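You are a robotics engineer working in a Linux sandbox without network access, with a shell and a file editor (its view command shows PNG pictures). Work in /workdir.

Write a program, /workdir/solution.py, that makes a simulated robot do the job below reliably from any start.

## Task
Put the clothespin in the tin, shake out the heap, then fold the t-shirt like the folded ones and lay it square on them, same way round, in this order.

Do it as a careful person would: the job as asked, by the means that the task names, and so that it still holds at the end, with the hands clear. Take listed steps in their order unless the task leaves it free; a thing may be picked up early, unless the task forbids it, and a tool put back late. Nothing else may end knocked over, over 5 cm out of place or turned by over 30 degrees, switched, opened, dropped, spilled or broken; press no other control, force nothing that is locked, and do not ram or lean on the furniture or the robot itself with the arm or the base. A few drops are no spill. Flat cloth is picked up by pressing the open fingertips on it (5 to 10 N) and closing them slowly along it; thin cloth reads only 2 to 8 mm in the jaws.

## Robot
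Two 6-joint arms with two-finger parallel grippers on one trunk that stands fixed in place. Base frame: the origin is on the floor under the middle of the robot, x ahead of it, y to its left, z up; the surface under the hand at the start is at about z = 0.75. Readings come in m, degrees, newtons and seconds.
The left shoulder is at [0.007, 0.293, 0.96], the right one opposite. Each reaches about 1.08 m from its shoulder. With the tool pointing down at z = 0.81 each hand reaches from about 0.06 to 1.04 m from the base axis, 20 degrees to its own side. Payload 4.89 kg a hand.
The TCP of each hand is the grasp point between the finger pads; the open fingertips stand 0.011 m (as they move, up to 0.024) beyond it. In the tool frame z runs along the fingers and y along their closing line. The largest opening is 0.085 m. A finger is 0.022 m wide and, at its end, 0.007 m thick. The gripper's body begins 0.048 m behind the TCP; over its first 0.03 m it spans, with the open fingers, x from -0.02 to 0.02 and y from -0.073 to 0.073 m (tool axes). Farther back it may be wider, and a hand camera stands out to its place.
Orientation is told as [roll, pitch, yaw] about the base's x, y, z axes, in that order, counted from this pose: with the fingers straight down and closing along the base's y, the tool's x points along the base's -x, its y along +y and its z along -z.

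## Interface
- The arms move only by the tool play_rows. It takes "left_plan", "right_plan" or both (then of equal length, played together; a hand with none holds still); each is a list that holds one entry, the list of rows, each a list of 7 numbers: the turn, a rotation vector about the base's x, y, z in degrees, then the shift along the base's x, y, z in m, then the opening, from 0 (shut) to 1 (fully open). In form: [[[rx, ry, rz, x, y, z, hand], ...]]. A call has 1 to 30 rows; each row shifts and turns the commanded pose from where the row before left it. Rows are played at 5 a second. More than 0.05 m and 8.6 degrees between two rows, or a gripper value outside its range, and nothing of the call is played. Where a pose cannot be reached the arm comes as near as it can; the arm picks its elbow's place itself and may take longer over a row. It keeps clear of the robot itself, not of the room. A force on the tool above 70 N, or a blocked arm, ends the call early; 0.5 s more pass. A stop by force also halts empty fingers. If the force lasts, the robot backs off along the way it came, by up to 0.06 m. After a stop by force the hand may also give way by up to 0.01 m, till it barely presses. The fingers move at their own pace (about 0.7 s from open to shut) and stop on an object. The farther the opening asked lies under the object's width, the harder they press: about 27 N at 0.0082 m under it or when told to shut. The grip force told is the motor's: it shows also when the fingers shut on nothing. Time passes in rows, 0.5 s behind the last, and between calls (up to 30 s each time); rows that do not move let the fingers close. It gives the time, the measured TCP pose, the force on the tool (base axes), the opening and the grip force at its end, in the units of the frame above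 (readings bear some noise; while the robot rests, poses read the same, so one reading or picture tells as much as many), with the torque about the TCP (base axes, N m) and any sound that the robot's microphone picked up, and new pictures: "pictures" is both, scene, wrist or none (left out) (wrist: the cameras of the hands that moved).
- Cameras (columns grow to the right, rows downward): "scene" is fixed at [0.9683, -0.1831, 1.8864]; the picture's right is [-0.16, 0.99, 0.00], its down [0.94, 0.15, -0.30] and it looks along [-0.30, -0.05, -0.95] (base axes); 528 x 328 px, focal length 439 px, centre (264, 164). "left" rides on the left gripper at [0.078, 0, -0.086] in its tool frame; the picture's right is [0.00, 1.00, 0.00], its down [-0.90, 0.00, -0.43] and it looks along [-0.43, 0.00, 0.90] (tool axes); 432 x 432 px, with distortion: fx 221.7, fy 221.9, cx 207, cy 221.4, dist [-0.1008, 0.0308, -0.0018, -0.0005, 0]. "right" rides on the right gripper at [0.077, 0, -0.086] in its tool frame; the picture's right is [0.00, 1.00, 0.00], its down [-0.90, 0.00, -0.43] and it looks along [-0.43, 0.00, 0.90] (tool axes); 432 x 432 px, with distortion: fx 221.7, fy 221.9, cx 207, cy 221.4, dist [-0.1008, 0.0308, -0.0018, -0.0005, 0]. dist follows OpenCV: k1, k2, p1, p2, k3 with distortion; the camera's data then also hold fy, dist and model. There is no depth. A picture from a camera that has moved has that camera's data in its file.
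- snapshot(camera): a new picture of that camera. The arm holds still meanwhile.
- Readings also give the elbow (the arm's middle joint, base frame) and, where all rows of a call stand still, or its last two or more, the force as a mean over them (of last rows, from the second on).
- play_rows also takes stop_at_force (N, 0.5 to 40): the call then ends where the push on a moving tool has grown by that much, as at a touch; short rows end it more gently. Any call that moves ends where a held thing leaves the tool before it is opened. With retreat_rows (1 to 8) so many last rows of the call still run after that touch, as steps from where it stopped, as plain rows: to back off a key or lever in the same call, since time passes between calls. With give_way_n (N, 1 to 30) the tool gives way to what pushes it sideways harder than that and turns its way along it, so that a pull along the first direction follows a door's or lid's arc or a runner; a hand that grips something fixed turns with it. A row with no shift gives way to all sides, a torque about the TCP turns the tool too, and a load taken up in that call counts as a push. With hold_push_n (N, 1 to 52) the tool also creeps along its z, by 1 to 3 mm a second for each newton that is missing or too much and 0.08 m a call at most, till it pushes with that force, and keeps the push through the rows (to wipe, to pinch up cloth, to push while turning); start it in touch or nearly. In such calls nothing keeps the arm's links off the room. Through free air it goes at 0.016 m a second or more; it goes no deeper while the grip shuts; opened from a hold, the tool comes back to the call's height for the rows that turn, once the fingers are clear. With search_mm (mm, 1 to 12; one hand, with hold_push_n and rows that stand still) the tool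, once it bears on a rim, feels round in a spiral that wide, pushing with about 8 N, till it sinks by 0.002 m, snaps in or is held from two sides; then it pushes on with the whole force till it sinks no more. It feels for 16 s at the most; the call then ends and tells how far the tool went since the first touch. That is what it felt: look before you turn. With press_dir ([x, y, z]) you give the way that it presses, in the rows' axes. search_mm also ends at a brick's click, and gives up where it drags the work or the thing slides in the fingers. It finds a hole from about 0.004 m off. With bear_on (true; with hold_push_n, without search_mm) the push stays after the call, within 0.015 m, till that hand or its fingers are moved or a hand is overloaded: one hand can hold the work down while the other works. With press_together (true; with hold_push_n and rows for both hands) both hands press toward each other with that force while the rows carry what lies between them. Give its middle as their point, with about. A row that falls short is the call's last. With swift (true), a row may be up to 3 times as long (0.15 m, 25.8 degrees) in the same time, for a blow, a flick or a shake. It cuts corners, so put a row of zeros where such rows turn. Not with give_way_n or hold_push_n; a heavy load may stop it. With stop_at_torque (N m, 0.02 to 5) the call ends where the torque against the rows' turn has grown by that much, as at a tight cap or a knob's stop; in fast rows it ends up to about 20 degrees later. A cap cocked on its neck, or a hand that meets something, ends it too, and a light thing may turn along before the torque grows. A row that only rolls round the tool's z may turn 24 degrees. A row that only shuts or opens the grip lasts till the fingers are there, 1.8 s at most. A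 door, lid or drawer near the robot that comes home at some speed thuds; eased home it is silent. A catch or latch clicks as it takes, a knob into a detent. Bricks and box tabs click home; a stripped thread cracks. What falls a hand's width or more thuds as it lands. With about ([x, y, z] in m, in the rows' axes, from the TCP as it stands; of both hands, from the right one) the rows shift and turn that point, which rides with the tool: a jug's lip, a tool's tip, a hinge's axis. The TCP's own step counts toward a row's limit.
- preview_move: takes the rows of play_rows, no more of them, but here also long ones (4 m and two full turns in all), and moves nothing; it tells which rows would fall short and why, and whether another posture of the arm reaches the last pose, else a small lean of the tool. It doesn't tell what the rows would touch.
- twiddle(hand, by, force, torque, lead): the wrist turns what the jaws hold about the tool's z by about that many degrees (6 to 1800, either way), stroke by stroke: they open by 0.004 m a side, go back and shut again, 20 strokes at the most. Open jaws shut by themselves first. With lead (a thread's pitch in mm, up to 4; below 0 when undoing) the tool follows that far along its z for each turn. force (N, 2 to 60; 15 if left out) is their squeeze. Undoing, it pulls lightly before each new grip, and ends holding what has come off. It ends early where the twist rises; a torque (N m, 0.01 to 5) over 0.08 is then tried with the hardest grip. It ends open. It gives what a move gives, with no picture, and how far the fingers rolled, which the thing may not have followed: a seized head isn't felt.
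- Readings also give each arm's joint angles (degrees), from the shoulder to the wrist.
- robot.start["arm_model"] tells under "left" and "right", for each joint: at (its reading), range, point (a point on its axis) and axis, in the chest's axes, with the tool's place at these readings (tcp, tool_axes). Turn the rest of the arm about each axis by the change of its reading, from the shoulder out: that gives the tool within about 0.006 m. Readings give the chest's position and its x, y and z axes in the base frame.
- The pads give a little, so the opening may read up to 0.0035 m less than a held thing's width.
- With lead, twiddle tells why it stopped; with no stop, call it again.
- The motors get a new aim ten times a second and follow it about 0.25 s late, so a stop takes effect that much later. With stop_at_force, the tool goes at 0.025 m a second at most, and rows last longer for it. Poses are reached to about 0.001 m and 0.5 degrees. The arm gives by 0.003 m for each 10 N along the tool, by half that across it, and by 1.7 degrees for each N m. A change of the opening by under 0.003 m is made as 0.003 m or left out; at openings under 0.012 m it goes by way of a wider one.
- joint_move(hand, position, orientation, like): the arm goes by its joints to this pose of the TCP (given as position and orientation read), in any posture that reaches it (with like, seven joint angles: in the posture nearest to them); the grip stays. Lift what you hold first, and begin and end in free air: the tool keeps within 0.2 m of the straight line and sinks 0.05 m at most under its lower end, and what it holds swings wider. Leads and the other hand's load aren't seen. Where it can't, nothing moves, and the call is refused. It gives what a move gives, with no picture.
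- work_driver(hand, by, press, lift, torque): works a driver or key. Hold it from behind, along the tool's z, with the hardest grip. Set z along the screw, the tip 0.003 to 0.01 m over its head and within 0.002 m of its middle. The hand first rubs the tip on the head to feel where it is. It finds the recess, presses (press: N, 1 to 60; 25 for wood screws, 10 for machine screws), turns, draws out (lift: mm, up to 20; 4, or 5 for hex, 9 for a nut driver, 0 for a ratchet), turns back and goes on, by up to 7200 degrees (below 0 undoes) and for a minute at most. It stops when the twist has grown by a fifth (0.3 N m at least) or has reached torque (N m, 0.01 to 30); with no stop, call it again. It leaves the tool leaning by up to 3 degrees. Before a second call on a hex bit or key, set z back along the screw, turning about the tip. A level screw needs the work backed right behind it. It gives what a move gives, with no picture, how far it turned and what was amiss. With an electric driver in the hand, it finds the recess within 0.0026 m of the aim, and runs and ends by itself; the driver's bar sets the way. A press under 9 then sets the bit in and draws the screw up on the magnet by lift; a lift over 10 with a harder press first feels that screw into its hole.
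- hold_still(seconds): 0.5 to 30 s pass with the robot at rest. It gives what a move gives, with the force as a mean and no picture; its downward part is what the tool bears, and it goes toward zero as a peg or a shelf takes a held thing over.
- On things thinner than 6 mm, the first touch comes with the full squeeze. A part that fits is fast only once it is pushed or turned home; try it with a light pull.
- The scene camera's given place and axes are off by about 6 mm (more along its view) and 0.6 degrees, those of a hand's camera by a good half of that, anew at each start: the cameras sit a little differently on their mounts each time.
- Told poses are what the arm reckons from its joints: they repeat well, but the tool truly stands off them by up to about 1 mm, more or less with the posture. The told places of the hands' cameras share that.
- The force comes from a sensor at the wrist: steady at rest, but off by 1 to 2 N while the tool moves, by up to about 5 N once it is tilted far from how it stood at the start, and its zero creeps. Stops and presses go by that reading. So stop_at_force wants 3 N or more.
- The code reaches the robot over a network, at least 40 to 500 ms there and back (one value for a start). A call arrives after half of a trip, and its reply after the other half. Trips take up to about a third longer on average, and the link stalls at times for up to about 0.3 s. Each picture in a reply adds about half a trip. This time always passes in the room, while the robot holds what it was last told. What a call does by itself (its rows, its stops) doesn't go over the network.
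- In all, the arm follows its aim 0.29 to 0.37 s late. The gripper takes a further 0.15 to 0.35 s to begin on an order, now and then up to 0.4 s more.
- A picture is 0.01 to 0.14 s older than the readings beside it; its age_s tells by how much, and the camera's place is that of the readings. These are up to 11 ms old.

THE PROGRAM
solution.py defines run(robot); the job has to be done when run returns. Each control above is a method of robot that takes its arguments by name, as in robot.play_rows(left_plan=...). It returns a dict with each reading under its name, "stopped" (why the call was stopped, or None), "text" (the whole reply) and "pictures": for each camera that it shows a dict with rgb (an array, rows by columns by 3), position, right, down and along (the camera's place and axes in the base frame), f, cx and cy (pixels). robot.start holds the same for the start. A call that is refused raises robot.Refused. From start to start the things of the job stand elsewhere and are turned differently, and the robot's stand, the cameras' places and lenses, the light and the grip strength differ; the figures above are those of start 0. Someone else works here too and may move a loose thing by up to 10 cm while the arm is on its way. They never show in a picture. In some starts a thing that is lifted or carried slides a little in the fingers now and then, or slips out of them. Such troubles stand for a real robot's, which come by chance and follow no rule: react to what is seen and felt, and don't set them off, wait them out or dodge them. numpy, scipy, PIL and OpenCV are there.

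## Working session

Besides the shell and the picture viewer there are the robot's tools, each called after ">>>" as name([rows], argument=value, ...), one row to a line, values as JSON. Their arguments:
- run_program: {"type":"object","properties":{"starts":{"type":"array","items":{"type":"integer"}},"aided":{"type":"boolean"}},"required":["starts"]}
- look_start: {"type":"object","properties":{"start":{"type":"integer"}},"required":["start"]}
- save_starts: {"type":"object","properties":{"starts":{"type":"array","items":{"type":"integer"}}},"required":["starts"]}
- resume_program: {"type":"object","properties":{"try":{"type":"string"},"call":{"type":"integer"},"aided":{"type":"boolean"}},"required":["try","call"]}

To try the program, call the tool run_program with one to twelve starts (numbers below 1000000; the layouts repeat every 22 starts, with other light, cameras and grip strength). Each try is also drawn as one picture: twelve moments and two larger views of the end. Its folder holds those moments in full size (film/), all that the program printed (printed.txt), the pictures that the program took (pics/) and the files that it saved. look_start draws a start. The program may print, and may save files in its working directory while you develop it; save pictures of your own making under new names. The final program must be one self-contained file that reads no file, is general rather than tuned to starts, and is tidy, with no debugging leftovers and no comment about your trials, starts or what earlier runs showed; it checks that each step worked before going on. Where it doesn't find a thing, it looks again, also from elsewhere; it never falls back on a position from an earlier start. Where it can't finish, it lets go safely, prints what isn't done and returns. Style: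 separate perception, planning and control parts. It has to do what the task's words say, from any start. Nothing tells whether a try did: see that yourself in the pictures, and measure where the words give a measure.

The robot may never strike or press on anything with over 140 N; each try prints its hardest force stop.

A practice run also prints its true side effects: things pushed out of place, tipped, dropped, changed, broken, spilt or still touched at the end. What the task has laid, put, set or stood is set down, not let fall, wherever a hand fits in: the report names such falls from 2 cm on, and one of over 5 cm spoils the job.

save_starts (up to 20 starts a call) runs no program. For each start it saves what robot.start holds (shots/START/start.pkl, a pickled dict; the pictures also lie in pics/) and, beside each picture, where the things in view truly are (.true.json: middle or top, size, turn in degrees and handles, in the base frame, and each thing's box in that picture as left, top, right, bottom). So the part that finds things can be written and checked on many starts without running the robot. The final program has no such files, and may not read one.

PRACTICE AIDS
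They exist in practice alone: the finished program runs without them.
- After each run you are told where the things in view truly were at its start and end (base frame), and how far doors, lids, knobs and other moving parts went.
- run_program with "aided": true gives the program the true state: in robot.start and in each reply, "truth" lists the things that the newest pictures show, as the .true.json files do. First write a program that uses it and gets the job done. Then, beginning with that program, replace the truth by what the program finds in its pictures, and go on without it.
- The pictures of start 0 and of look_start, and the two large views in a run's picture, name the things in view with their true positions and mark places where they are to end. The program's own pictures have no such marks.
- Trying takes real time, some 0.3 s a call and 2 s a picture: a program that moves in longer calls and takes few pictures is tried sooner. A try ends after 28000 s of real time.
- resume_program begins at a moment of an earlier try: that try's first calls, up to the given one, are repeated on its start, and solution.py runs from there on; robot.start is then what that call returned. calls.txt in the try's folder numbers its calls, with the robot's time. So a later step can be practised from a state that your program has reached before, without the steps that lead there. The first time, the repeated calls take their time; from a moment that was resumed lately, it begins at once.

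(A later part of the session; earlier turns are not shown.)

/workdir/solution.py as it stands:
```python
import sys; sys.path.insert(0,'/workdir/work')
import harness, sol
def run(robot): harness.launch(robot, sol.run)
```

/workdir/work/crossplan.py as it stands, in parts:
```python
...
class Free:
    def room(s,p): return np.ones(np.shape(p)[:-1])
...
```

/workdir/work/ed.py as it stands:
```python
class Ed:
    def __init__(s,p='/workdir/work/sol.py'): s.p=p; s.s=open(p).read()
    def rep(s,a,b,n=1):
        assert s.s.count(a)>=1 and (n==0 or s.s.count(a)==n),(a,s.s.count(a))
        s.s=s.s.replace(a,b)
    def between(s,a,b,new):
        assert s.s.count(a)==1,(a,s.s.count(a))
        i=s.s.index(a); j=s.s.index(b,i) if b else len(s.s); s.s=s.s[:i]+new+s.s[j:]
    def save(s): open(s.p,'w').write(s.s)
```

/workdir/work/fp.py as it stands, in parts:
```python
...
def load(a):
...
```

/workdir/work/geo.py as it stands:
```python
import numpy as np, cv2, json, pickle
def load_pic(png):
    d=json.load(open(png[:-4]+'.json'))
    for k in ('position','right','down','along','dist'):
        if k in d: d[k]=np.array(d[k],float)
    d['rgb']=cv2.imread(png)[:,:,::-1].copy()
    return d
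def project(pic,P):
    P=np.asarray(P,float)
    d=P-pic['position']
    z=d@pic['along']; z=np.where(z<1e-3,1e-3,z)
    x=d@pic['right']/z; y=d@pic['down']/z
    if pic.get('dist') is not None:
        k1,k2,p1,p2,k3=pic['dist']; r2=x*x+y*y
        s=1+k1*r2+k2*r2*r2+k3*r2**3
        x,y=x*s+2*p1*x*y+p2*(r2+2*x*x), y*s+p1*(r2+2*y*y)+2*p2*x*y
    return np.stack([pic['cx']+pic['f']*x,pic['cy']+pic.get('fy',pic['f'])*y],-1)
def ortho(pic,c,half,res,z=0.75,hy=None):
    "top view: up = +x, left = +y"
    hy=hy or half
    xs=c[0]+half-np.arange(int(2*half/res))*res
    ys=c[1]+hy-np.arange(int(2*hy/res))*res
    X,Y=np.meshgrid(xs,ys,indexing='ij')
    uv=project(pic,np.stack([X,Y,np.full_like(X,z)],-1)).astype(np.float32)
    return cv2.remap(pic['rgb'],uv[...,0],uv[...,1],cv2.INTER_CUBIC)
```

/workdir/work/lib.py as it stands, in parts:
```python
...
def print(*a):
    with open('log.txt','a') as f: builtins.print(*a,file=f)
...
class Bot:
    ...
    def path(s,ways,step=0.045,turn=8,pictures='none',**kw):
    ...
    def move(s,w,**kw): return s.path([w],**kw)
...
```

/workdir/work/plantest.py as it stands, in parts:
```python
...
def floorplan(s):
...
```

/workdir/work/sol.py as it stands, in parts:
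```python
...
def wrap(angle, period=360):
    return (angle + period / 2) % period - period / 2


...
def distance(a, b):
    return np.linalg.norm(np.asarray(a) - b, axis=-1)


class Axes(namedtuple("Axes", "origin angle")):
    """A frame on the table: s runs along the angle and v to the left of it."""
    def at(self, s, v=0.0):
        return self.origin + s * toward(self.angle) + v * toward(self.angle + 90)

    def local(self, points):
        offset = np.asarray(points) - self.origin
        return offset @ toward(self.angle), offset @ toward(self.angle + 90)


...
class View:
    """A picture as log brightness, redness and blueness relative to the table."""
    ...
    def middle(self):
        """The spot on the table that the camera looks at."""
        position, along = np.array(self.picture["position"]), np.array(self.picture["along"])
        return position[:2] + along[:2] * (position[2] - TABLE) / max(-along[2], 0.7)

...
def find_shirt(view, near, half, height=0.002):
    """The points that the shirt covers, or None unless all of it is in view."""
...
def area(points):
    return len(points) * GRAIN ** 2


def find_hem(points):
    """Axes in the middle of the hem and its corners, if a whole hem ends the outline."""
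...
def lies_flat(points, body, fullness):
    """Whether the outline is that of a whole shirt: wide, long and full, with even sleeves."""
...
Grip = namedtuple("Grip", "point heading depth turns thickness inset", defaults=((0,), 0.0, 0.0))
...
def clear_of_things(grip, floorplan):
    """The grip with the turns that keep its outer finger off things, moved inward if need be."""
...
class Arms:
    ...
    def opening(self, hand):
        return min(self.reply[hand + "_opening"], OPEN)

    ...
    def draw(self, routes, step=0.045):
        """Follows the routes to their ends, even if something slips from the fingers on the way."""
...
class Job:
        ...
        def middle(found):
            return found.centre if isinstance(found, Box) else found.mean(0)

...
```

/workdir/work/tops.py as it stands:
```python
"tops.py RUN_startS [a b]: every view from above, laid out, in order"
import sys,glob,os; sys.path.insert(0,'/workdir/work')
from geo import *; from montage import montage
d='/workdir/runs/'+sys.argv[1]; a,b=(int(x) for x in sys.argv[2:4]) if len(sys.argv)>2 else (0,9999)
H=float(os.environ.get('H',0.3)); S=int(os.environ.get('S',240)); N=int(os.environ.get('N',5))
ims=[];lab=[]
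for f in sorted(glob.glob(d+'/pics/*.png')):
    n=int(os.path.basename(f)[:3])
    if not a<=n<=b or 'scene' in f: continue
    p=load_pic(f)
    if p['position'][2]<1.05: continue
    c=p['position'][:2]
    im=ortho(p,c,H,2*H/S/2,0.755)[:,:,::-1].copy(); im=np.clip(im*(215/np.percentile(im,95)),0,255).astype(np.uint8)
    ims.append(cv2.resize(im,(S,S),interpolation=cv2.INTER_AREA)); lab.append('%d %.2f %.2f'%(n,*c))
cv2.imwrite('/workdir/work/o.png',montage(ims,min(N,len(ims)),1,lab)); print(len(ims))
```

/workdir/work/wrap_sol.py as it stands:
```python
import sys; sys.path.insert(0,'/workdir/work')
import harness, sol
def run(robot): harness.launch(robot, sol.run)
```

>>> run_program(starts=[411,433,455,438])

```text
start 411: the program ran to its end; ended at 218 s after 158 calls; force stops 0; side effects: none; picture: runs/081_start411/film.png
truly, at the start (base frame, m): clothespin middle [0.627, -0.093, 0.758], turned 98.0 degrees; peg tin top [0.814, -0.408, 0.754], turned -85.0 degrees; blue t-shirt middle [0.558, 0.277, 0.782], its own corners (two of the hem, then the upper outer ends) [[0.56, 0.198, 0.751], [0.554, 0.27, 0.751], [0.658, 0.324, 0.751], [0.479, 0.225, 0.751]], the middle of its top edge [0.583, 0.36, 0.755], 21% lying open; folded t-shirt middle [0.601, -0.344, 0.781], turned -82.0 degrees; folded t-shirt middle [0.603, -0.348, 0.76], turned -84.0 degrees; sponge middle [0.77, 0.4, 0.766]; tin middle [0.814, -0.408, 0.767], turned -85.0 degrees; pencil middle [0.85, 0.31, 0.754], turned -2.0 degrees; rose stem middle [0.88, 0.255, 0.752], turned 2.0 degrees; rose stem middle [0.88, 0.22, 0.752], turned 0.0 degrees; paper offcut middle [0.901, 0.383, 0.75], its own corners [[0.881, 0.39, 0.75], [0.897, 0.353, 0.75], [0.9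, 0.352, 0.75], [0.92, 0.408, 0.75]], 100% lying open; wide three-petal cone middle [0.982, -0.354, 0.768], its own corners [[0.947, -0.32, 0.766], [0.954, -0.393, 0.759], [0.973, -0.393, 0.78], [1.008, -0.348, 0.753]], 49% lying open
truly, at the end (base frame, m): clothespin middle [0.813, -0.405, 0.762], turned 95.0 degrees; peg tin top [0.814, -0.408, 0.754], turned -85.0 degrees; blue t-shirt middle [0.594, -0.347, 0.807], its own corners (two of the hem, then the upper outer ends) [[0.667, -0.288, 0.811], [0.693, -0.383, 0.801], [0.646, -0.337, 0.807], [0.541, -0.292, 0.805]], the middle of its top edge [0.707, -0.324, 0.793], 28% lying open; folded t-shirt middle [0.601, -0.344, 0.781], turned -82.0 degrees; folded t-shirt middle [0.603, -0.348, 0.76], turned -84.0 degrees; sponge middle [0.77, 0.4, 0.766]; tin middle [0.814, -0.408, 0.767], turned -85.0 degrees

start 433: the program ran to its end; ended at 221 s after 161 calls; force stops 0; side effects: none; picture: runs/081_start433/film.png
truly, at the start (base frame, m): clothespin middle [0.627, -0.093, 0.758], turned 98.0 degrees; peg tin top [0.814, -0.408, 0.754], turned -85.0 degrees; blue t-shirt middle [0.558, 0.277, 0.782], its own corners (two of the hem, then the upper outer ends) [[0.56, 0.198, 0.751], [0.554, 0.271, 0.751], [0.658, 0.324, 0.751], [0.479, 0.225, 0.751]], the middle of its top edge [0.583, 0.36, 0.755], 21% lying open; folded t-shirt middle [0.601, -0.344, 0.781], turned -82.0 degrees; sponge middle [0.77, 0.4, 0.766]; folded t-shirt middle [0.603, -0.347, 0.76], turned -84.0 degrees; pencil middle [0.85, 0.31, 0.754], turned -2.0 degrees; paper offcut middle [0.901, 0.383, 0.75], its own corners [[0.881, 0.391, 0.75], [0.897, 0.353, 0.75], [0.9, 0.352, 0.75], [0.92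, 0.408, 0.75]], 100% lying open; rose stem middle [0.88, 0.255, 0.752], turned 2.0 degrees; rose stem middle [0.88, 0.22, 0.752], turned 0.0 degrees
truly, at the end (base frame, m): clothespin middle [0.81, -0.413, 0.762], turned 96.0 degrees; peg tin top [0.814, -0.408, 0.754], turned -85.0 degrees; blue t-shirt middle [0.588, -0.347, 0.805], its own corners (two of the hem, then the upper outer ends) [[0.622, -0.3, 0.8], [0.644, -0.394, 0.796], [0.613, -0.354, 0.806], [0.634, -0.329, 0.793]], the middle of its top edge [0.72, -0.334, 0.79], 32% lying open; folded t-shirt middle [0.601, -0.344, 0.781], turned -82.0 degrees; folded t-shirt middle [0.603, -0.347, 0.76], turned -84.0 degrees; sponge middle [0.77, 0.4, 0.766]; tin middle [0.814, -0.408, 0.767], turned -85.0 degrees

start 455: the program ran to its end; ended at 203 s after 158 calls; force stops 0; side effects: none; picture: runs/081_start455/film.png
truly, at the start (base frame, m): clothespin middle [0.627, -0.093, 0.758], turned 98.0 degrees; peg tin top [0.814, -0.408, 0.754], turned -85.0 degrees; blue t-shirt middle [0.558, 0.277, 0.782], its own corners (two of the hem, then the upper outer ends) [[0.56, 0.198, 0.751], [0.554, 0.27, 0.751], [0.658, 0.324, 0.751], [0.479, 0.225, 0.751]], the middle of its top edge [0.583, 0.36, 0.755], 21% lying open; folded t-shirt middle [0.601, -0.344, 0.781], turned -82.0 degrees; sponge middle [0.77, 0.4, 0.766]; folded t-shirt middle [0.603, -0.348, 0.76], turned -84.0 degrees; pencil middle [0.85, 0.31, 0.754], turned -2.0 degrees; rose stem middle [0.88, 0.255, 0.752], turned 2.0 degrees; rose stem middle [0.88, 0.22, 0.752], turned 0.0 degrees
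truly, at the end (base frame, m): clothespin middle [0.815, -0.41, 0.762], turned 95.0 degrees; peg tin top [0.814, -0.408, 0.754], turned -85.0 degrees; blue t-shirt middle [0.59, -0.346, 0.806], its own corners (two of the hem, then the upper outer ends) [[0.641, -0.291, 0.806], [0.646, -0.371, 0.8], [0.627, -0.397, 0.808], [0.601, -0.337, 0.796]], the middle of its top edge [0.716, -0.325, 0.791], 30% lying open; folded t-shirt middle [0.601, -0.344, 0.781], turned -82.0 degrees; folded t-shirt middle [0.603, -0.348, 0.76], turned -84.0 degrees; sponge middle [0.77, 0.4, 0.766]; tin middle [0.814, -0.408, 0.767], turned -85.0 degrees

start 438: the program ran to its end; ended at 1010 s after 450 calls; force stops 0; side effects: child tee is still touched; picture: runs/081_start438/film.png
truly, at the start (base frame, m): clothespin middle [0.441, 0.399, 0.758], turned -19.0 degrees; peg tin top [0.664, 0.12, 0.754], turned -93.0 degrees; blue t-shirt middle [0.402, 0.773, 0.782], its own corners (two of the hem, then the upper outer ends) [[0.413, 0.695, 0.751], [0.399, 0.766, 0.751], [0.495, 0.831, 0.751], [0.33, 0.712, 0.751]], the middle of its top edge [0.417, 0.859, 0.755], 21% lying open; folded t-shirt middle [0.447, 0.009, 0.781], turned -83.0 degrees; folded t-shirt middle [0.449, 0.004, 0.76], turned -86.0 degrees; tin middle [0.664, 0.12, 0.767], turned -93.0 degrees
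truly, at the end (base frame, m): clothespin middle [0.66, 0.12, 0.762], turned -91.0 degrees; peg tin top [0.667, 0.12, 0.754], turned -92.0 degrees; blue t-shirt middle [0.545, 0.028, 0.896], its own corners (two of the hem, then the upper outer ends) [[0.548, 0.123, 0.886], [0.573, -0.061, 0.782], [0.527, -0.007, 0.852], [0.52, 0.07, 0.928]], the middle of its top edge [0.59, 0.056, 0.796], 14% lying open; folded t-shirt middle [0.447, 0.009, 0.781], turned -83.0 degrees; folded t-shirt middle [0.449, 0.004, 0.76], turned -86.0 degrees; tin middle [0.667, 0.12, 0.767], turned -92.0 degrees; narrow three-petal cone middle [0.829, 0.014, 0.777], its own corners [[0.803, 0.043, 0.752], [0.817, -0.024, 0.752], [0.854, -0.014, 0.752], [0.86, 0.041, 0.751]], 67% lying open; wide three-petal cone middle [0.832, 0.096, 0.768], its own corners [[0.797, 0.13, 0.766], [0.805, 0.057, 0.759], [0.823, 0.057, 0.78], [0.858, 0.102, 0.753]], 49% lying open; wide two-petal cone middle [0.896, -0.036, 0.761], its own corners [[0.866, -0.029, 0.773], [0.886, -0.063, 0.751], [0.897, -0.07, 0.765], [0.914, -0.021, 0.754]], 47% lying open
truly, parts that move: glue gun trigger slides from 0 (shut) to 12 (open) mm: -0 at the start, -0 to -0 on the way, -0 at the end; hot glue stick slides from 0 (shut) to 70 (open) mm: 0 at the start, 0 to 0 on the way, 0 at the end
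```

```bash
cd /workdir; cp work/final_2.py solution.py; wc -l runs/081_start438/log.txt; cat runs/081_start438/printed.txt | cut -c1-200 | head -60; grep -n "^  \*" runs/081_start438/log.txt | cut -c1-150 | head -60
```

```text
517 runs/081_start438/log.txt
30:  * pile Box(centre=array([0.442, 0.008]), angle=np.float64(7.615197986424732), length=np.float64(0.22938511614652052), width=np.float64(0.19190963
46:  * area 0.029421 hem None
62:  * area 0.035793 hem None
81:  * area 0.08901 hem Axes(origin=array([0.542, 0.297]), angle=20)
82:  * body Box(centre=array([0.654, 0.338]), angle=np.float64(15.884790560933041), length=np.float64(0.27169985841606786), width=np.float64(0.3117995
105:  * area 0.062847 hem None
127:  * area 0.07965 hem Axes(origin=array([0.464, 0.441]), angle=342)
128:  * body Box(centre=array([0.566, 0.404]), angle=np.float64(336.5331381385173), length=np.float64(0.2329639500159236), width=np.float64(0.36185021
150:  * area 0.124353 hem Axes(origin=array([0.591, 0.18 ]), angle=110)
151:  * body Box(centre=array([0.596, 0.326]), angle=np.float64(59.63377368830926), length=np.float64(0.4288652300561115), width=np.float64(0.26406728
173:  * area 0.10900800000000001 hem Axes(origin=array([0.401, 0.312]), angle=16)
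192:  * area 0.099621 hem Axes(origin=array([0.59 , 0.551]), angle=230)
193:  * body Box(centre=array([0.524, 0.43 ]), angle=np.float64(241.76270243475076), length=np.float64(0.35619095690389835), width=np.float64(0.302539
203:  * trouble: it does not work out
211:  * area 0.073854 hem Axes(origin=array([0.5  , 0.164]), angle=104)
212:  * body Box(centre=array([0.493, 0.29 ]), angle=np.float64(81.98110883560561), length=np.float64(0.3215282302936072), width=np.float64(0.34867775
234:  * area 0.132696 hem Axes(origin=array([0.486, 0.528]), angle=300)
235:  * body Box(centre=array([0.588, 0.368]), angle=np.float64(299.6423019445005), length=np.float64(0.404057734136153), width=np.float64(0.309944058
239:  * bulge 0.10220055570216574
252:  * bulge 0.03790593771810244
265:  * bulge 0.004409654496722287
269:  * bulge 0.1267313253276598
283:  * bulge 0.0013998165875383078
287:  * strip Box(centre=array([0.59 , 0.365]), angle=np.float64(298.4163124256767), length=np.float64(0.405507136174024), width=np.float64(0.18784166
296:  * strip Box(centre=array([0.584, 0.345]), angle=np.float64(299.6808917493108), length=np.float64(0.3859955341802964), width=np.float64(0.1866134
305:  * strip Box(centre=array([0.578, 0.324]), angle=np.float64(300.78249645557565), length=np.float64(0.36885343905423046), width=np.float64(0.18547
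316:  * strip Box(centre=array([0.569, 0.307]), angle=np.float64(302.1195281849232), length=np.float64(0.3451980917760672), width=np.float64(0.1847548
317:  * trouble: the sides are not folded straight
322:  * strip Box(centre=array([0.569, 0.307]), angle=np.float64(302.3246761992224), length=np.float64(0.34549799200153297), width=np.float64(0.183492
323:  * trouble: the sides are not folded straight
325:  * trouble: the sides are not folded straight
330:  * area 0.061902 hem None
349:  * area 0.07317 hem Axes(origin=array([0.661, 0.267]), angle=64)
350:  * body Box(centre=array([0.662, 0.345]), angle=np.float64(121.36020799612572), length=np.float64(0.38989656756560964), width=np.float64(0.221497
369:  * area 0.113229 hem Axes(origin=array([0.414, 0.292]), angle=16)
370:  * body Box(centre=array([0.589, 0.341]), angle=np.float64(15.83513369179365), length=np.float64(0.40281242613049845), width=np.float64(0.2896977
389:  * area 0.11940300000000001 hem Axes(origin=array([0.739, 0.414]), angle=210)
390:  * body Box(centre=array([0.577, 0.337]), angle=np.float64(202.86346738635936), length=np.float64(0.39312703934719384), width=np.float64(0.297472
412:  * area 0.132831 hem Axes(origin=array([0.74 , 0.369]), angle=172)
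413:  * body Box(centre=array([0.547, 0.376]), angle=np.float64(175.81590938341992), length=np.float64(0.4184799107839313), width=np.float64(0.3142991
435:  * area 0.125352 hem Axes(origin=array([0.748, 0.367]), angle=176)
436:  * body Box(centre=array([0.556, 0.384]), angle=np.float64(172.4376430977554), length=np.float64(0.3909919786776933), width=np.float64(0.31656113
440:  * bulge 0.0972084110633541
454:  * bulge -0.0062670088404890995
458:  * bulge 0.08743775582352872
471:  * bulge 0.06684184350924999
484:  * bulge 0.0036132334647561853
488:  * strip Box(centre=array([0.558, 0.386]), angle=np.float64(172.63199404126215), length=np.float64(0.38965239542968144), width=np.float64(0.17770
502:  * packet Box(centre=array([0.754, 0.349]), angle=np.float64(-5.955671172841548), length=np.float64(0.21708868175941354), width=np.float64(0.1899
506:  * pile Box(centre=array([0.443, 0.008]), angle=np.float64(7.241871700089774), length=np.float64(0.22966857210728925), width=np.float64(0.1918895
516:  * CAPPED
```

View /workdir/runs/081_start438/film.png

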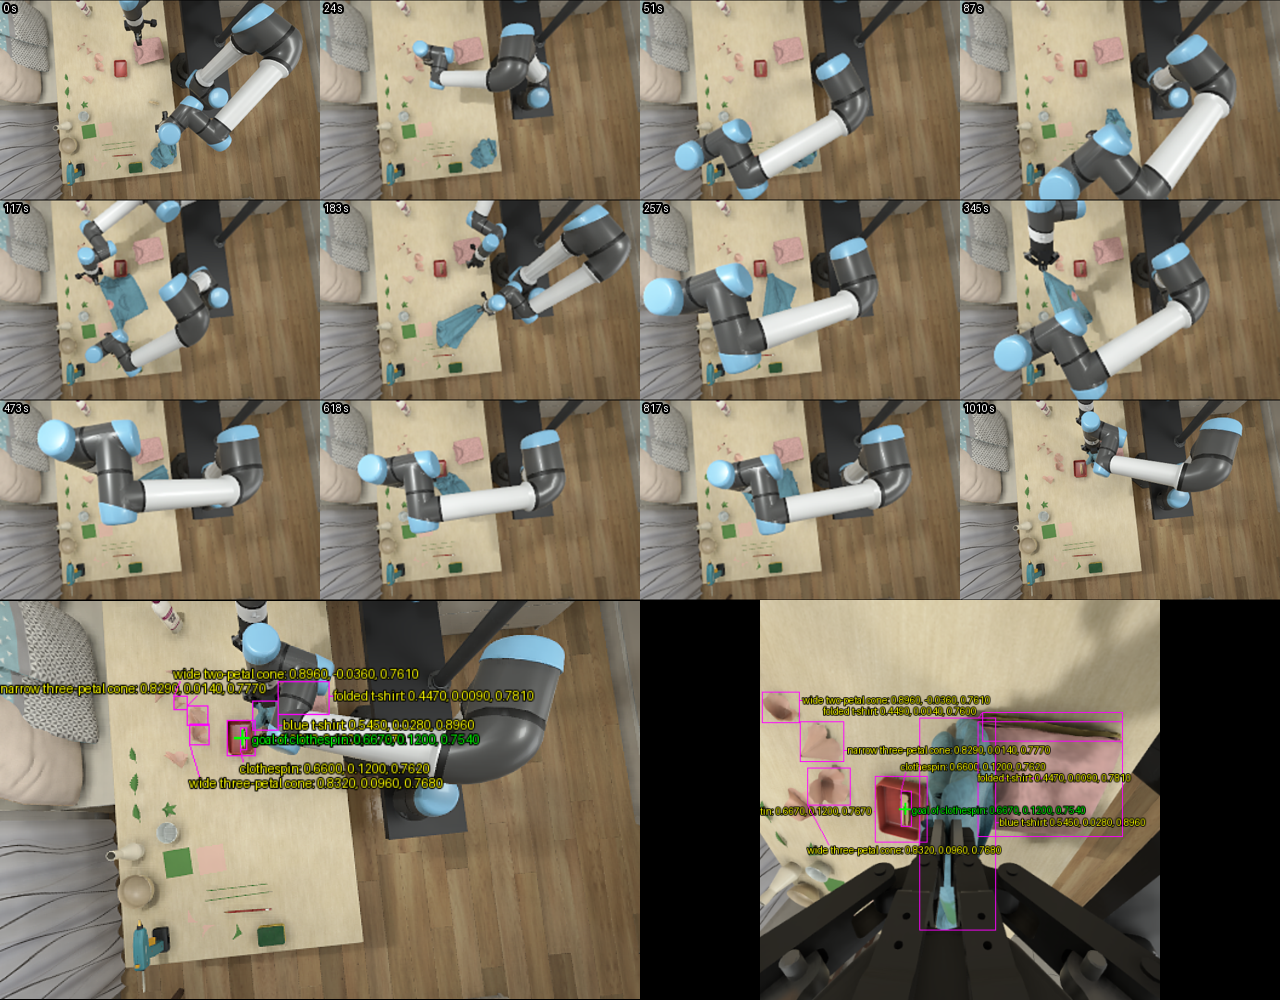

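```bash
cd /workdir; sed -n 62,150p runs/081_start438/log.txt | cut -c1-175 | grep -v "preview_move\|snapshot"; N=7 S=190 H=0.36 python3 work/tops.py 081_start438 50 330
```

```text
  * area 0.035793 hem None
#58 preview w4.3 every row is in reach
#59 preview w0.6 every row is in reach
#60 preview w0.4 every row is in reach
#61 92.6 w4 n17 travel<pinch<open_out L [0.378, 0.718, 0.853] [0, 0, 22] F[0.8, -0.7, -0.1] o0.0512 R [0.479, 0.446, 0.855] [0, 20, -144] F[0.2, -0.1, 0.0] o0.0512 
#64 94.9 w5 n4 pinch<open_out L [0.377, 0.718, 0.773] [0, 0, 22] F[0.4, -0.5, 2.8] o0.0512 R [0.48, 0.446, 0.777] [0, 20, -143] F[0.2, -0.8, 3.0] o0.0512 
#65 96.3 w10 n3 draw<pinch<open_out L [0.387, 0.695, 0.777] [0, 0, 22] F[-0.2, 1.0, 3.0] o0.0020 R [0.463, 0.465, 0.78] [0, 20, -143] F[1.0, -1.4, 3.5] o0.0040 
#66 100.4 w33 n16 draw<hang_and_lay<open_out L [0.497, 0.491, 1.203] [0, 0, 15] F[0.2, -0.2, -0.4] o0.0020 R [0.565, 0.22, 1.203] [-6, 10, -165] F[-0.6, 0.1, -0.5] o0.0035 
#67 104.5 w28 n3 pull_taut<hang_and_lay<open_out L [0.477, 0.564, 1.203] [0, 0, 15] F[1.5, -2.2, -0.3] o0.0020 R [0.585, 0.147, 1.203] [-6, 9, -165] F[-0.7, 1.8, -0.4] o0.0040
      > stopped in row 3 (left hand): the force on the tool changed by as much as was asked; the commanded pose now lies on the row's line, as far along as the tool got
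#68 105.6 w6 n1 draw<pull_taut<hang_and_lay L [0.48, 0.555, 1.203] [0, 0, 15] F[0.4, -0.8, -0.5] o0.0020 R [0.582, 0.157, 1.203] [-6, 10, -165] F[-0.3, 0.4, -0.1] o0.0040 
#69 111.2 w41 n17 shake<hang_and_lay<open_out L [0.48, 0.555, 1.203] [0, 0, 15] F[0.6, -0.9, -0.4] o0.0020 R [0.583, 0.157, 1.203] [-6, 9, -165] F[-0.7, 0.5, -0.3] o0.0040 
#70 115.2 w25 n16 draw<hang_and_lay<open_out L [0.693, 0.611, 0.794] [0, 0, 15] F[-0.3, -0.8, 0.0] o0.0025 R [0.794, 0.213, 0.793] [-7, 14, -166] F[-0.6, 0.4, 0.5] o0.0040 
#71 117.2 w12 n6 draw<hang_and_lay<open_out L [0.722, 0.62, 0.892] [0, 0, 15] F[0.3, 0.1, -0.2] o0.0393 R [0.804, 0.215, 0.89] [-9, 18, -166] F[-0.1, 0.0, -0.3] o0.0387 
#72 preview w1.8 every row is in reach
#73 121.8 w4 n17 travel<look<look L [0.663, 0.373, 1.175] [0, 7, 0] F[0.7, -0.5, 0.0] o0.0828 R [0.52, -0.3, 1.061] [0, 0, 0] F[-0.4, 0.0, 0.0] o0.0853 
  * area 0.08901 hem Axes(origin=array([0.542, 0.297]), angle=20)
  * body Box(centre=array([0.654, 0.338]), angle=np.float64(15.884790560933041), length=np.float64(0.27169985841606786), width=np.float64(0.3117995667146438)) 1.05068826470826
#75 preview w12.8 every row is in reach
#76 preview w0.5 every row is in reach
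#77 preview w0.3 every row is in reach
#78 155.6 w2 n9 travel<pinch<open_out L [0.498, 0.425, 0.851] [0, 0, 110] F[0.0, -0.5, 0.2] o0.0465 R [0.599, 0.175, 0.851] [0, 0, 110] F[-0.1, -0.1, -0.4] o0.0465 
#81 158.6 w8 n4 pinch<open_out L [0.498, 0.425, 0.773] [0, 0, 110] F[0.1, -0.4, 5.6] o0.0465 R [0.602, 0.175, 0.773] [0, 0, 110] F[1.1, -0.8, 6.7] o0.0515 
#82 160.0 w8 n3 draw<pinch<open_out L [0.519, 0.432, 0.776] [0, 0, 110] F[-1.3, -0.9, 6.2] o0.0027 R [0.621, 0.182, 0.776] [0, 0, 110] F[-2.9, -1.1, 5.7] o0.0352 
#83 161.4 w9 n16 draw<hang_and_lay<open_out L [0.521, 0.434, 0.844] [0, 0, 110] F[0.4, -0.3, -0.1] o0.0027 R [0.624, 0.183, 0.844] [0, 0, 110] F[-0.5, -0.4, 0.0] o0.0367 STOP 
      > stopped in row 3 (right hand): the held thing left the tool; the commanded pose is now the measured one
#84 165.2 w18 n15 draw<hang_and_lay<open_out L [0.655, 0.5, 1.234] [0, 0, 105] F[0.0, -0.1, -1.2] o0.0027 R [0.709, 0.248, 1.229] [-32, -18, 110] F[0.3, -0.4, 0.1] o0.0367 
#85 171.4 w21 n4 pull_taut<hang_and_lay<open_out L [0.62, 0.63, 1.233] [0, 0, 105] F[0.5, -0.3, -1.2] o0.0027 R [0.745, 0.118, 1.229] [-32, -18, 110] F[-0.2, 0.0, 0.5] o0.0367
#86 172.5 w4 n1 draw<pull_taut<hang_and_lay L [0.623, 0.62, 1.234] [0, 0, 105] F[0.3, 0.0, -0.7] o0.0027 R [0.742, 0.128, 1.229] [-32, -18, 110] F[0.2, -0.7, 0.3] o0.0367 
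#87 175.0 w12 n8 shake<hang_and_lay<open_out L [0.623, 0.62, 1.234] [0, 0, 105] F[0.1, -0.3, -0.7] o0.0027 R [0.742, 0.128, 1.229] [-32, -18, 110] F[-0.1, -0.1, 0.3] o0.0367 
#88 180.0 w26 n20 draw<hang_and_lay<open_out L [0.386, 0.452, 0.788] [-4, -2, 105] F[0.6, 0.3, 0.0] o0.0027 R [0.455, 0.162, 0.785] [-25, 0, 105] F[0.8, -0.4, -0.1] o0.0367 
#89 182.8 w6 n6 draw<hang_and_lay<open_out L [0.371, 0.449, 0.886] [-12, -2, 105] F[-0.2, 0.1, -0.4] o0.0328 R [0.427, 0.154, 0.885] [-25, 0, 105] F[0.4, -0.3, -0.4] o0.0328 
#90 preview w0.7 every row is in reach
#91 185.8 w2 n9 travel<look<look L [0.571, 0.329, 1.175] [0, 7, 0] F[0.4, -0.5, -0.3] o0.0853 R [0.52, -0.3, 1.061] [0, 0, 0] F[0.2, -0.2, 0.1] o0.0848 
#93 preview w0.3 every row is in reach
#94 187.6 w1 n2 travel<look<look L [0.57, 0.331, 1.276] [0, 7, 0] F[0.3, -0.2, -0.1] o0.0853 R [0.52, -0.3, 1.061] [0, 0, 0] F[-0.2, 0.4, -0.1] o0.0848 
  * area 0.062847 hem None
#96 preview w2.6 every row is in reach
#97 preview w0.5 every row is in reach
#98 preview w0.3 every row is in reach
#99 195.8 w2 n9 travel<pinch<open_out L [0.706, 0.695, 0.852] [0, 0, -4] F[0.1, 0.5, -1.1] o0.0515 R [0.376, 0.445, 0.854] [0, -28, 99] F[-0.6, 0.5, 0.8] o0.0520 
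#102 198.1 w5 n4 pinch<open_out L [0.706, 0.695, 0.776] [0, 0, -4] F[0.0, -0.9, 7.1] o0.0525 R [0.377, 0.445, 0.776] [0, -28, 100] F[-0.7, 0.4, 1.5] o0.0520 
#103 200.2 w13 n3 draw<pinch<open_out L [0.704, 0.669, 0.778] [0, 0, -4] F[0.1, -0.4, 2.8] o0.0032 R [0.403, 0.448, 0.778] [0, -28, 99] F[-1.2, 0.5, 4.5] o0.0032 
#104 204.4 w25 n17 draw<hang_and_lay<open_out L [0.468, 0.603, 1.204] [0, 0, -15] F[0.7, -0.1, -0.8] o0.0032 R [0.376, 0.249, 1.202] [-15, -6, 166] F[-0.4, 0.5, 0.2] o0.0032 
#105 207.1 w15 n2 pull_taut<hang_and_lay<open_out L [0.477, 0.64, 1.204] [0, 0, -15] F[-0.5, -2.6, -0.4] o0.0032 R [0.366, 0.212, 1.202] [-15, -6, 166] F[-0.3, 2.4, 0.3] o0.00
      > stopped in row 2 (right hand): the force on the tool changed by as much as was asked; the commanded pose now lies on the row's line, as far along as the tool got
#106 208.1 w6 n1 draw<pull_taut<hang_and_lay L [0.474, 0.631, 1.204] [0, 0, -15] F[0.2, -1.3, -0.5] o0.0032 R [0.369, 0.221, 1.202] [-15, -6, 166] F[-0.5, 1.1, 0.6] o0.0032 
#107 212.4 w28 n17 shake<hang_and_lay<open_out L [0.474, 0.63, 1.204] [0, 0, -15] F[-0.4, -1.4, -0.2] o0.0032 R [0.369, 0.221, 1.202] [-15, -6, 166] F[-0.3, 1.2, 0.3] o0.0032 
#108 217.1 w24 n15 draw<hang_and_lay<open_out L [0.686, 0.572, 0.794] [0, 0, -15] F[0.1, -0.4, -0.3] o0.0032 R [0.58, 0.172, 0.794] [-7, -3, 165] F[-0.3, 0.6, 0.4] o0.0032 
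#109 220.0 w10 n6 draw<hang_and_lay<open_out L [0.716, 0.562, 0.892] [0, 0, -15] F[0.1, 0.3, 0.0] o0.0393 R [0.611, 0.164, 0.892] [-6, -3, 165] F[-0.2, -0.1, -0.1] o0.0393 
#110 preview w0.5 every row is in reach
#111 224.4 w3 n17 travel<look<look L [0.55, 0.411, 1.176] [0, 7, 0] F[0.3, 0.0, -0.3] o0.0853 R [0.519, -0.3, 1.06] [0, 0, 0] F[-0.5, 0.3, 0.1] o0.0828 
#113 preview w0.2 every row is in reach
#114 226.4 w1 n2 travel<look<look L [0.634, 0.393, 1.275] [0, 7, 0] F[0.0, 0.0, 0.1] o0.0853 R [0.521, -0.3, 1.06] [0, 0, 0] F[-0.3, 0.0, -0.3] o0.0828 
  * area 0.07965 hem Axes(origin=array([0.464, 0.441]), angle=342)
  * body Box(centre=array([0.566, 0.404]), angle=np.float64(336.5331381385173), length=np.float64(0.2329639500159236), width=np.float64(0.3618502119117756)) 0.9448616614149434
#116 preview w20.7 every row is in reach
#117 preview w1.0 every row is in reach
#118 preview w0.4 every row is in reach
#119 260.8 w4 n9 travel<pinch<open_out L [0.518, 0.581, 0.851] [0, 0, 72] F[0.4, 0.1, -0.1] o0.0465 R [0.423, 0.297, 0.852] [0, 0, 72] F[0.1, 0.1, -0.2] o0.0460 
#122 263.0 w6 n4 pinch<open_out L [0.518, 0.581, 0.774] [0, 0, 72] F[0.0, -0.5, 7.8] o0.0467 R [0.424, 0.298, 0.775] [0, 0, 72] F[-1.0, -1.2, 6.7] o0.0460 
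#123 265.1 w15 n3 draw<pinch<open_out L [0.539, 0.575, 0.778] [0, 0, 72] F[-1.6, 0.6, 5.9] o0.0035 R [0.445, 0.292, 0.777] [0, 0, 72] F[-1.9, 0.1, 6.6] o0.0027 
#124 270.2 w36 n16 draw<hang_and_lay<open_out L [0.651, 0.514, 1.233] [0, 0, 105] F[0.6, -0.3, -0.8] o0.0035 R [0.714, 0.235, 1.228] [-30, -16, 109] F[-0.1, 0.2, 0.0] o0.0025 
#125 273.0 w18 n3 pull_taut<hang_and_lay<open_out L [0.641, 0.553, 1.233] [0, 0, 105] F[0.6, -2.4, -0.8] o0.0035 R [0.723, 0.197, 1.228] [-30, -16, 109] F[-0.6, 2.4, 0.2] o0.0
      > stopped in row 2 (right hand): the force on the tool changed by as much as was asked; the commanded pose now lies on the row's line, as far along as the tool got
#126 274.9 w12 n1 draw<pull_taut<hang_and_lay L [0.642, 0.544, 1.233] [0, 0, 105] F[0.5, -0.8, -0.4] o0.0035 R [0.722, 0.206, 1.229] [-30, -16, 109] F[0.0, 0.8, 0.1] o0.0025 
#127 281.8 w54 n25 shake<hang_and_lay<open_out L [0.642, 0.543, 1.234] [0, 0, 105] F[0.5, -1.0, -0.9] o0.0035 R [0.722, 0.206, 1.229] [-30, -16, 110] F[-0.2, 0.8, -0.4] o0.002
#128 286.7 w29 n20 draw<hang_and_lay<open_out L [0.382, 0.466, 0.787] [-4, -2, 105] F[-0.1, -0.4, -0.1] o0.0035 R [0.458, 0.148, 0.786] [-25, 0, 104] F[0.5, 0.4, 0.0] o0.0025 
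#129 288.8 w9 n6 draw<hang_and_lay<open_out L [0.368, 0.464, 0.887] [-10, -2, 105] F[-0.6, -0.1, -0.5] o0.0335 R [0.43, 0.14, 0.884] [-25, 0, 105] F[0.0, -0.5, -0.6] o0.0335 
#130 preview w1.0 every row is in reach
#131 292.5 w3 n9 travel<look<look L [0.57, 0.33, 1.175] [0, 7, 0] F[0.0, -0.1, -0.7] o0.0853 R [0.52, -0.3, 1.061] [0, 0, 0] F[-0.2, 0.3, 0.0] o0.0848 
#133 preview w0.3 every row is in reach
#134 295.1 w1 n2 travel<look<look L [0.648, 0.361, 1.276] [0, 7, 0] F[0.1, 0.2, -0.5] o0.0853 R [0.52, -0.3, 1.06] [0, 0, 0] F[0.0, 0.1, -0.2] o0.0848 
  * area 0.124353 hem Axes(origin=array([0.591, 0.18 ]), angle=110)
28
```

View /workdir/work/o.png

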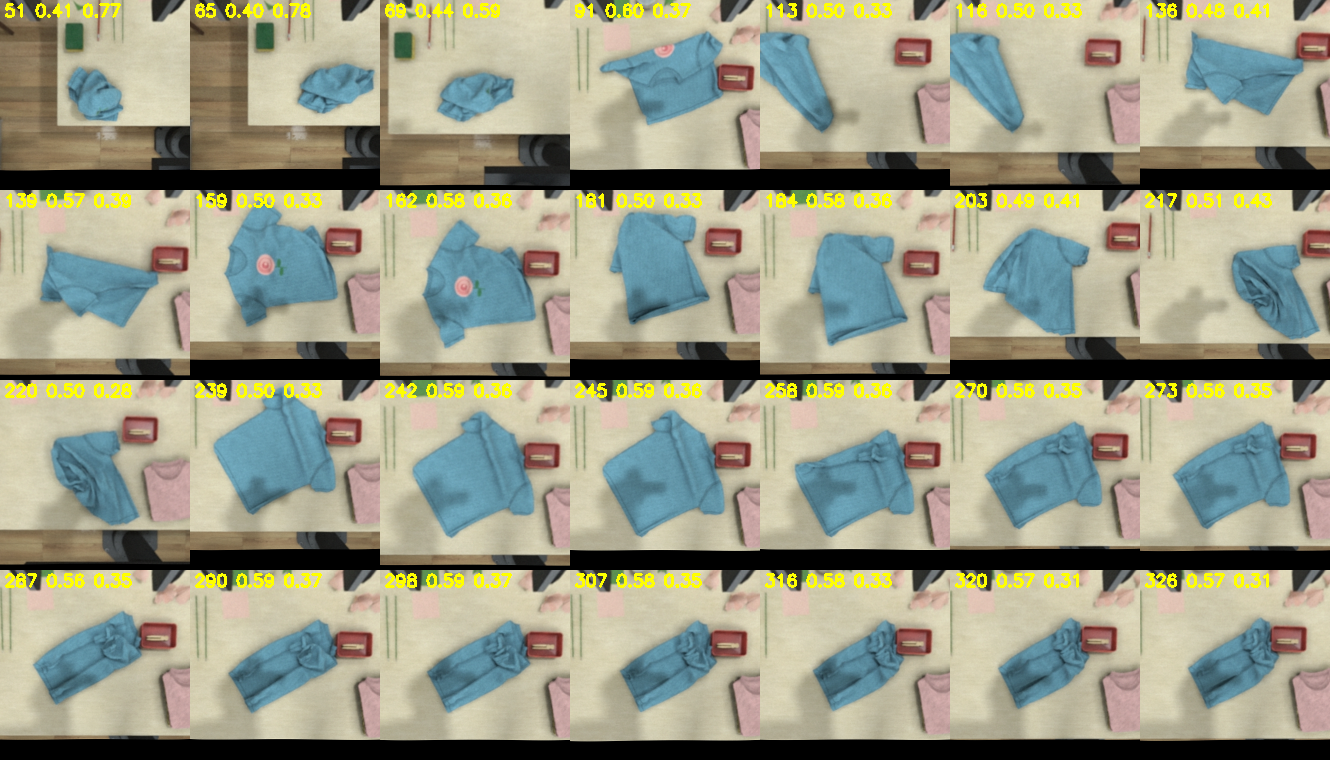

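```bash
cd /workdir; cat runs/07[2-8]*/log.txt runs/081*/log.txt 2>/dev/null | grep "draw<pinch" | grep " n3 " | python3 -c "
import sys,re,collections
d=collections.defaultdict(list)
for l in sys.stdin:
    k=re.search(r'pinch<(\w+)',l).group(1)
    d[k]+=[float(x) for x in re.findall(r'o(0\.\d+)',l)]
for k,v in d.items():
    v=sorted(x for x in v if x<0.04); print(k,len(v),v[-6:])
"
cat > work/e5.py <<'E'
import sys; sys.path.insert(0,'/workdir/work')
from ed import Ed
e=Ed()
e.between('def plan_hang_by_hem(','    half = distance(grips[0].point','''def hem_grip(hem, corner, side, floorplan):
    """A grip at the corner, or as near to it along the hem as the things beside it allow."""
    grips = [clear_of_things(Grip(Axes(corner, hem.angle).at(0.03, -side * along), hem.angle + 180,
                                  0.03, tuple(-side * turn for turn in (0, 15, 30, 45))), floorplan)
             for along in np.arange(0.016, 0.07, 0.01)]
    return next((grip for grip in grips if grip.inset < 0.018
                 and floorplan.room(grip.point) > 0.015), grips[0])


def plan_hang_by_hem(hem, corners, face_up, floorplan):
    """The hem goes up by its corners, and the shirt is laid flat on its face."""
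    grips = [hem_grip(hem, corner, side, floorplan) for corner, side in zip(corners, (1, -1))]
''')
e.rep('''        self.barred = []    # poses to which a hand could not come down''','''        self.barred = []    # poses at which something was in the fingers' way''')
e.rep('''            self.draw(routes)
            empty = {hand: move for hand, move in empty.items() if self.opening(hand) < enough}
''','''            self.draw(routes)
            blocked = {hand: move for hand, move in empty.items() if self.opening(hand) > THICKEST}
            if blocked:
                self.barred.extend(move.touch for move in blocked.values())
                self.draw({hand: [move.touch] for hand, move in blocked.items()})
                break
            empty = {hand: move for hand, move in empty.items() if self.opening(hand) < enough}
''')
e.rep('''FLAP = [(0.07, 0)''','''THICKEST = 0.022    # what reads more than this in the jaws is not cloth
FLAP = [(0.07, 0)''')
e.rep('''            if not face_up and lies_flat(points, body, max(0.99 - 0.01 * again, 0.95)):
                return body''','''            workable = not face_up and abs(wrap(body.angle, 180)) < 52
            if workable and lies_flat(points, body, max(0.99 - 0.01 * again, 0.95)):
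                return body''')
e.save()
E
python3 work/e5.py
cat > work/hg.py <<'E'
import sys,glob,re; sys.path.insert(0,'/workdir/work')
from geo import *; import sol, fp
from sol import *
for d in sorted(glob.glob('/workdir/runs/078_*')+glob.glob('/workdir/runs/081_*')):
    a=d.split('/')[-1]
    try: f=fp.load(a)[0]
    except Exception as x: print(a,'x',x); continue
    out=[]
    for png in sorted(glob.glob(d+'/pics/*.png'))[10:34]:
        p=load_pic(png)
        if p['position'][2]<1.2 or 'scene' in png: continue
        v=View(p,0.085); pts=find_shirt(v,v.middle(),0.42)
        if pts is None or not 0.07<area(pts)<0.112: continue
        fd=find_hem(pts)
        if fd:
            hem,*cs=fd
            for c,s in zip(cs,(1,-1)):
                g=hem_grip(hem,c,s,f); out.append((round(abs(Axes(c,hem.angle).local(g.point)[1]),3),round(g.inset,3),int(g.turns[0]),round(float(f.room(g.point)[0]),3)))
            break
    print(a,[tuple(map(float,o)) for o in out])
E
time python3 work/hg.py; cat runs/07[2-8]*/log.txt runs/081*/log.txt | grep -A4 "\* body" | grep -B4 "bulge" | grep -o "body.*angle=np.float64([-0-9.]*" | sed 's/.*(//' | awk '{a=$1; while(a>90)a-=180; while(a<-90)a+=180; printf "%d ",a}'; grep -n "cap\|CAP" work/harness.py
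```

```text
open_out 153 [0.0065, 0.0065, 0.0072, 0.0075, 0.0124, 0.0352]
move_cloth 160 [0.0055, 0.0055, 0.0057, 0.0065, 0.0076, 0.0077]
transfer 54 [0.0087, 0.0089, 0.0092, 0.0101, 0.0123, 0.0124]
fold_across 40 [0.004, 0.004, 0.0047, 0.0053, 0.0056, 0.0087]
078_start376 [(0.016, 0.0, 0.0, 0.149), (0.016, 0.0, 0.0, 0.098)]
078_start377 [(0.016, 0.0, 0.0, 0.175), (0.016, 0.0, 0.0, 0.13)]
078_start378 [(0.016, 0.0, 0.0, 0.245), (0.026, 0.0, 0.0, 0.028)]
078_start379 [(0.016, 0.0, 0.0, 0.14), (0.016, 0.0, 0.0, 0.069)]
078_start381 [(0.016, 0.0, 0.0, 0.211), (0.016, 0.0, 0.0, 0.09)]
078_start384 [(0.016, 0.0, 0.0, 0.099), (0.016, 0.0, 0.0, 0.085)]
078_start389 [(0.016, 0.0, 0.0, 0.192), (0.016, 0.0, 0.0, 0.022)]
078_start391 [(0.016, 0.0, 0.0, 0.242), (0.016, 0.0, 0.0, 0.027)]
078_start392 [(0.016, 0.0, 0.0, 0.172), (0.016, 0.0, 0.0, 0.069)]
078_start394 [(0.016, 0.0, 0.0, 0.226), (0.026, 0.0, 0.0, 0.019)]
078_start395 [(0.016, 0.0, 0.0, 0.102), (0.016, 0.0, 0.0, 0.048)]
078_start397 [(0.016, 0.0, 0.0, 0.1), (0.016, 0.0, 0.0, 0.103)]
081_start411 [(0.016, 0.0, 0.0, 0.191), (0.016, 0.0, 0.0, 0.019)]
081_start433 [(0.016, 0.0, 0.0, 0.199), (0.016, 0.0, 0.0, 0.023)]
081_start438 [(0.016, 0.0, 0.0, 0.241), (0.036, 0.0, 0.0, 0.017)]
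081_start455 [(0.016, 0.0, 0.0, 0.192), (0.016, 0.0, 0.0, 0.022)]
10 8 26 11 10 4 10 5 5 15 18 23 40 8 20 20 9 5 10 -4 20 0 14 -6 25 -10 -5 -60 -7 -4 9:CAP=[450]
17:            if s._n>CAP[0]: raise Cap()
45:    except Cap: log('  * CAPPED')
real	0m16.096s
user	0m14.890s
sys	0m1.492s
```

```bash
cd /workdir; python3 work/d411.py | cut -c1-170; sed -i 's/^CAP=\[450\]/CAP=[170]/' work/harness.py; cp work/sol.py work/sol_v15.py; cp work/wrap_sol.py solution.py
```

```text
0.094068 [ 0.73921986 -0.07548106]
(Axes(origin=array([ 0.6045 , -0.08325]), angle=2), array([0.597, 0.075]), array([ 0.612 , -0.2415]))
left Grip(point=array([0.62754012, 0.06005673]), heading=182, depth=0.03, turns=array([  0, -15, -30, -45]), thickness=0.0, inset=np.float64(0.0)) [0.60455413 0.05925404 
33 33 0 63 True
right Grip(point=array([ 0.64107434, -0.21446885]), heading=182, depth=0.03, turns=array([0]), thickness=0.0, inset=np.float64(0.0)) [ 0.61808835 -0.21527154  0.83      ]
33 33 11 63 True
```

>>> resume_program(try="081_start438", call=73)

```text
start 438: the program ran to its end; ended at 333 s after 138 calls; force stops 0; side effects: none; picture: runs/082_start438/film.png
truly, at the start (base frame, m): clothespin middle [0.441, 0.399, 0.758], turned -19.0 degrees; peg tin top [0.664, 0.12, 0.754], turned -93.0 degrees; blue t-shirt middle [0.402, 0.773, 0.782], its own corners (two of the hem, then the upper outer ends) [[0.413, 0.695, 0.751], [0.399, 0.766, 0.751], [0.495, 0.831, 0.751], [0.33, 0.712, 0.751]], the middle of its top edge [0.417, 0.859, 0.755], 21% lying open; folded t-shirt middle [0.447, 0.009, 0.781], turned -83.0 degrees; folded t-shirt middle [0.449, 0.004, 0.76], turned -86.0 degrees; tin middle [0.664, 0.12, 0.767], turned -93.0 degrees
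truly, at the end (base frame, m): clothespin middle [0.653, 0.103, 0.762], turned -103.0 degrees; peg tin top [0.68, 0.097, 0.754], turned -103.0 degrees; blue t-shirt middle [0.436, 0.009, 0.806], its own corners (two of the hem, then the upper outer ends) [[0.476, 0.048, 0.802], [0.489, -0.017, 0.808], [0.433, -0.003, 0.797], [0.49, 0.057, 0.793]], the middle of its top edge [0.571, -0.002, 0.782], 32% lying open; glue bottle middle [0.88, -0.345, 0.827], turned -128.0 degrees
truly, parts that move: glue nozzle turns from 0 (shut) to 120 (open) degrees: 120 at the start, 120 to 120 on the way, 120 at the end
```

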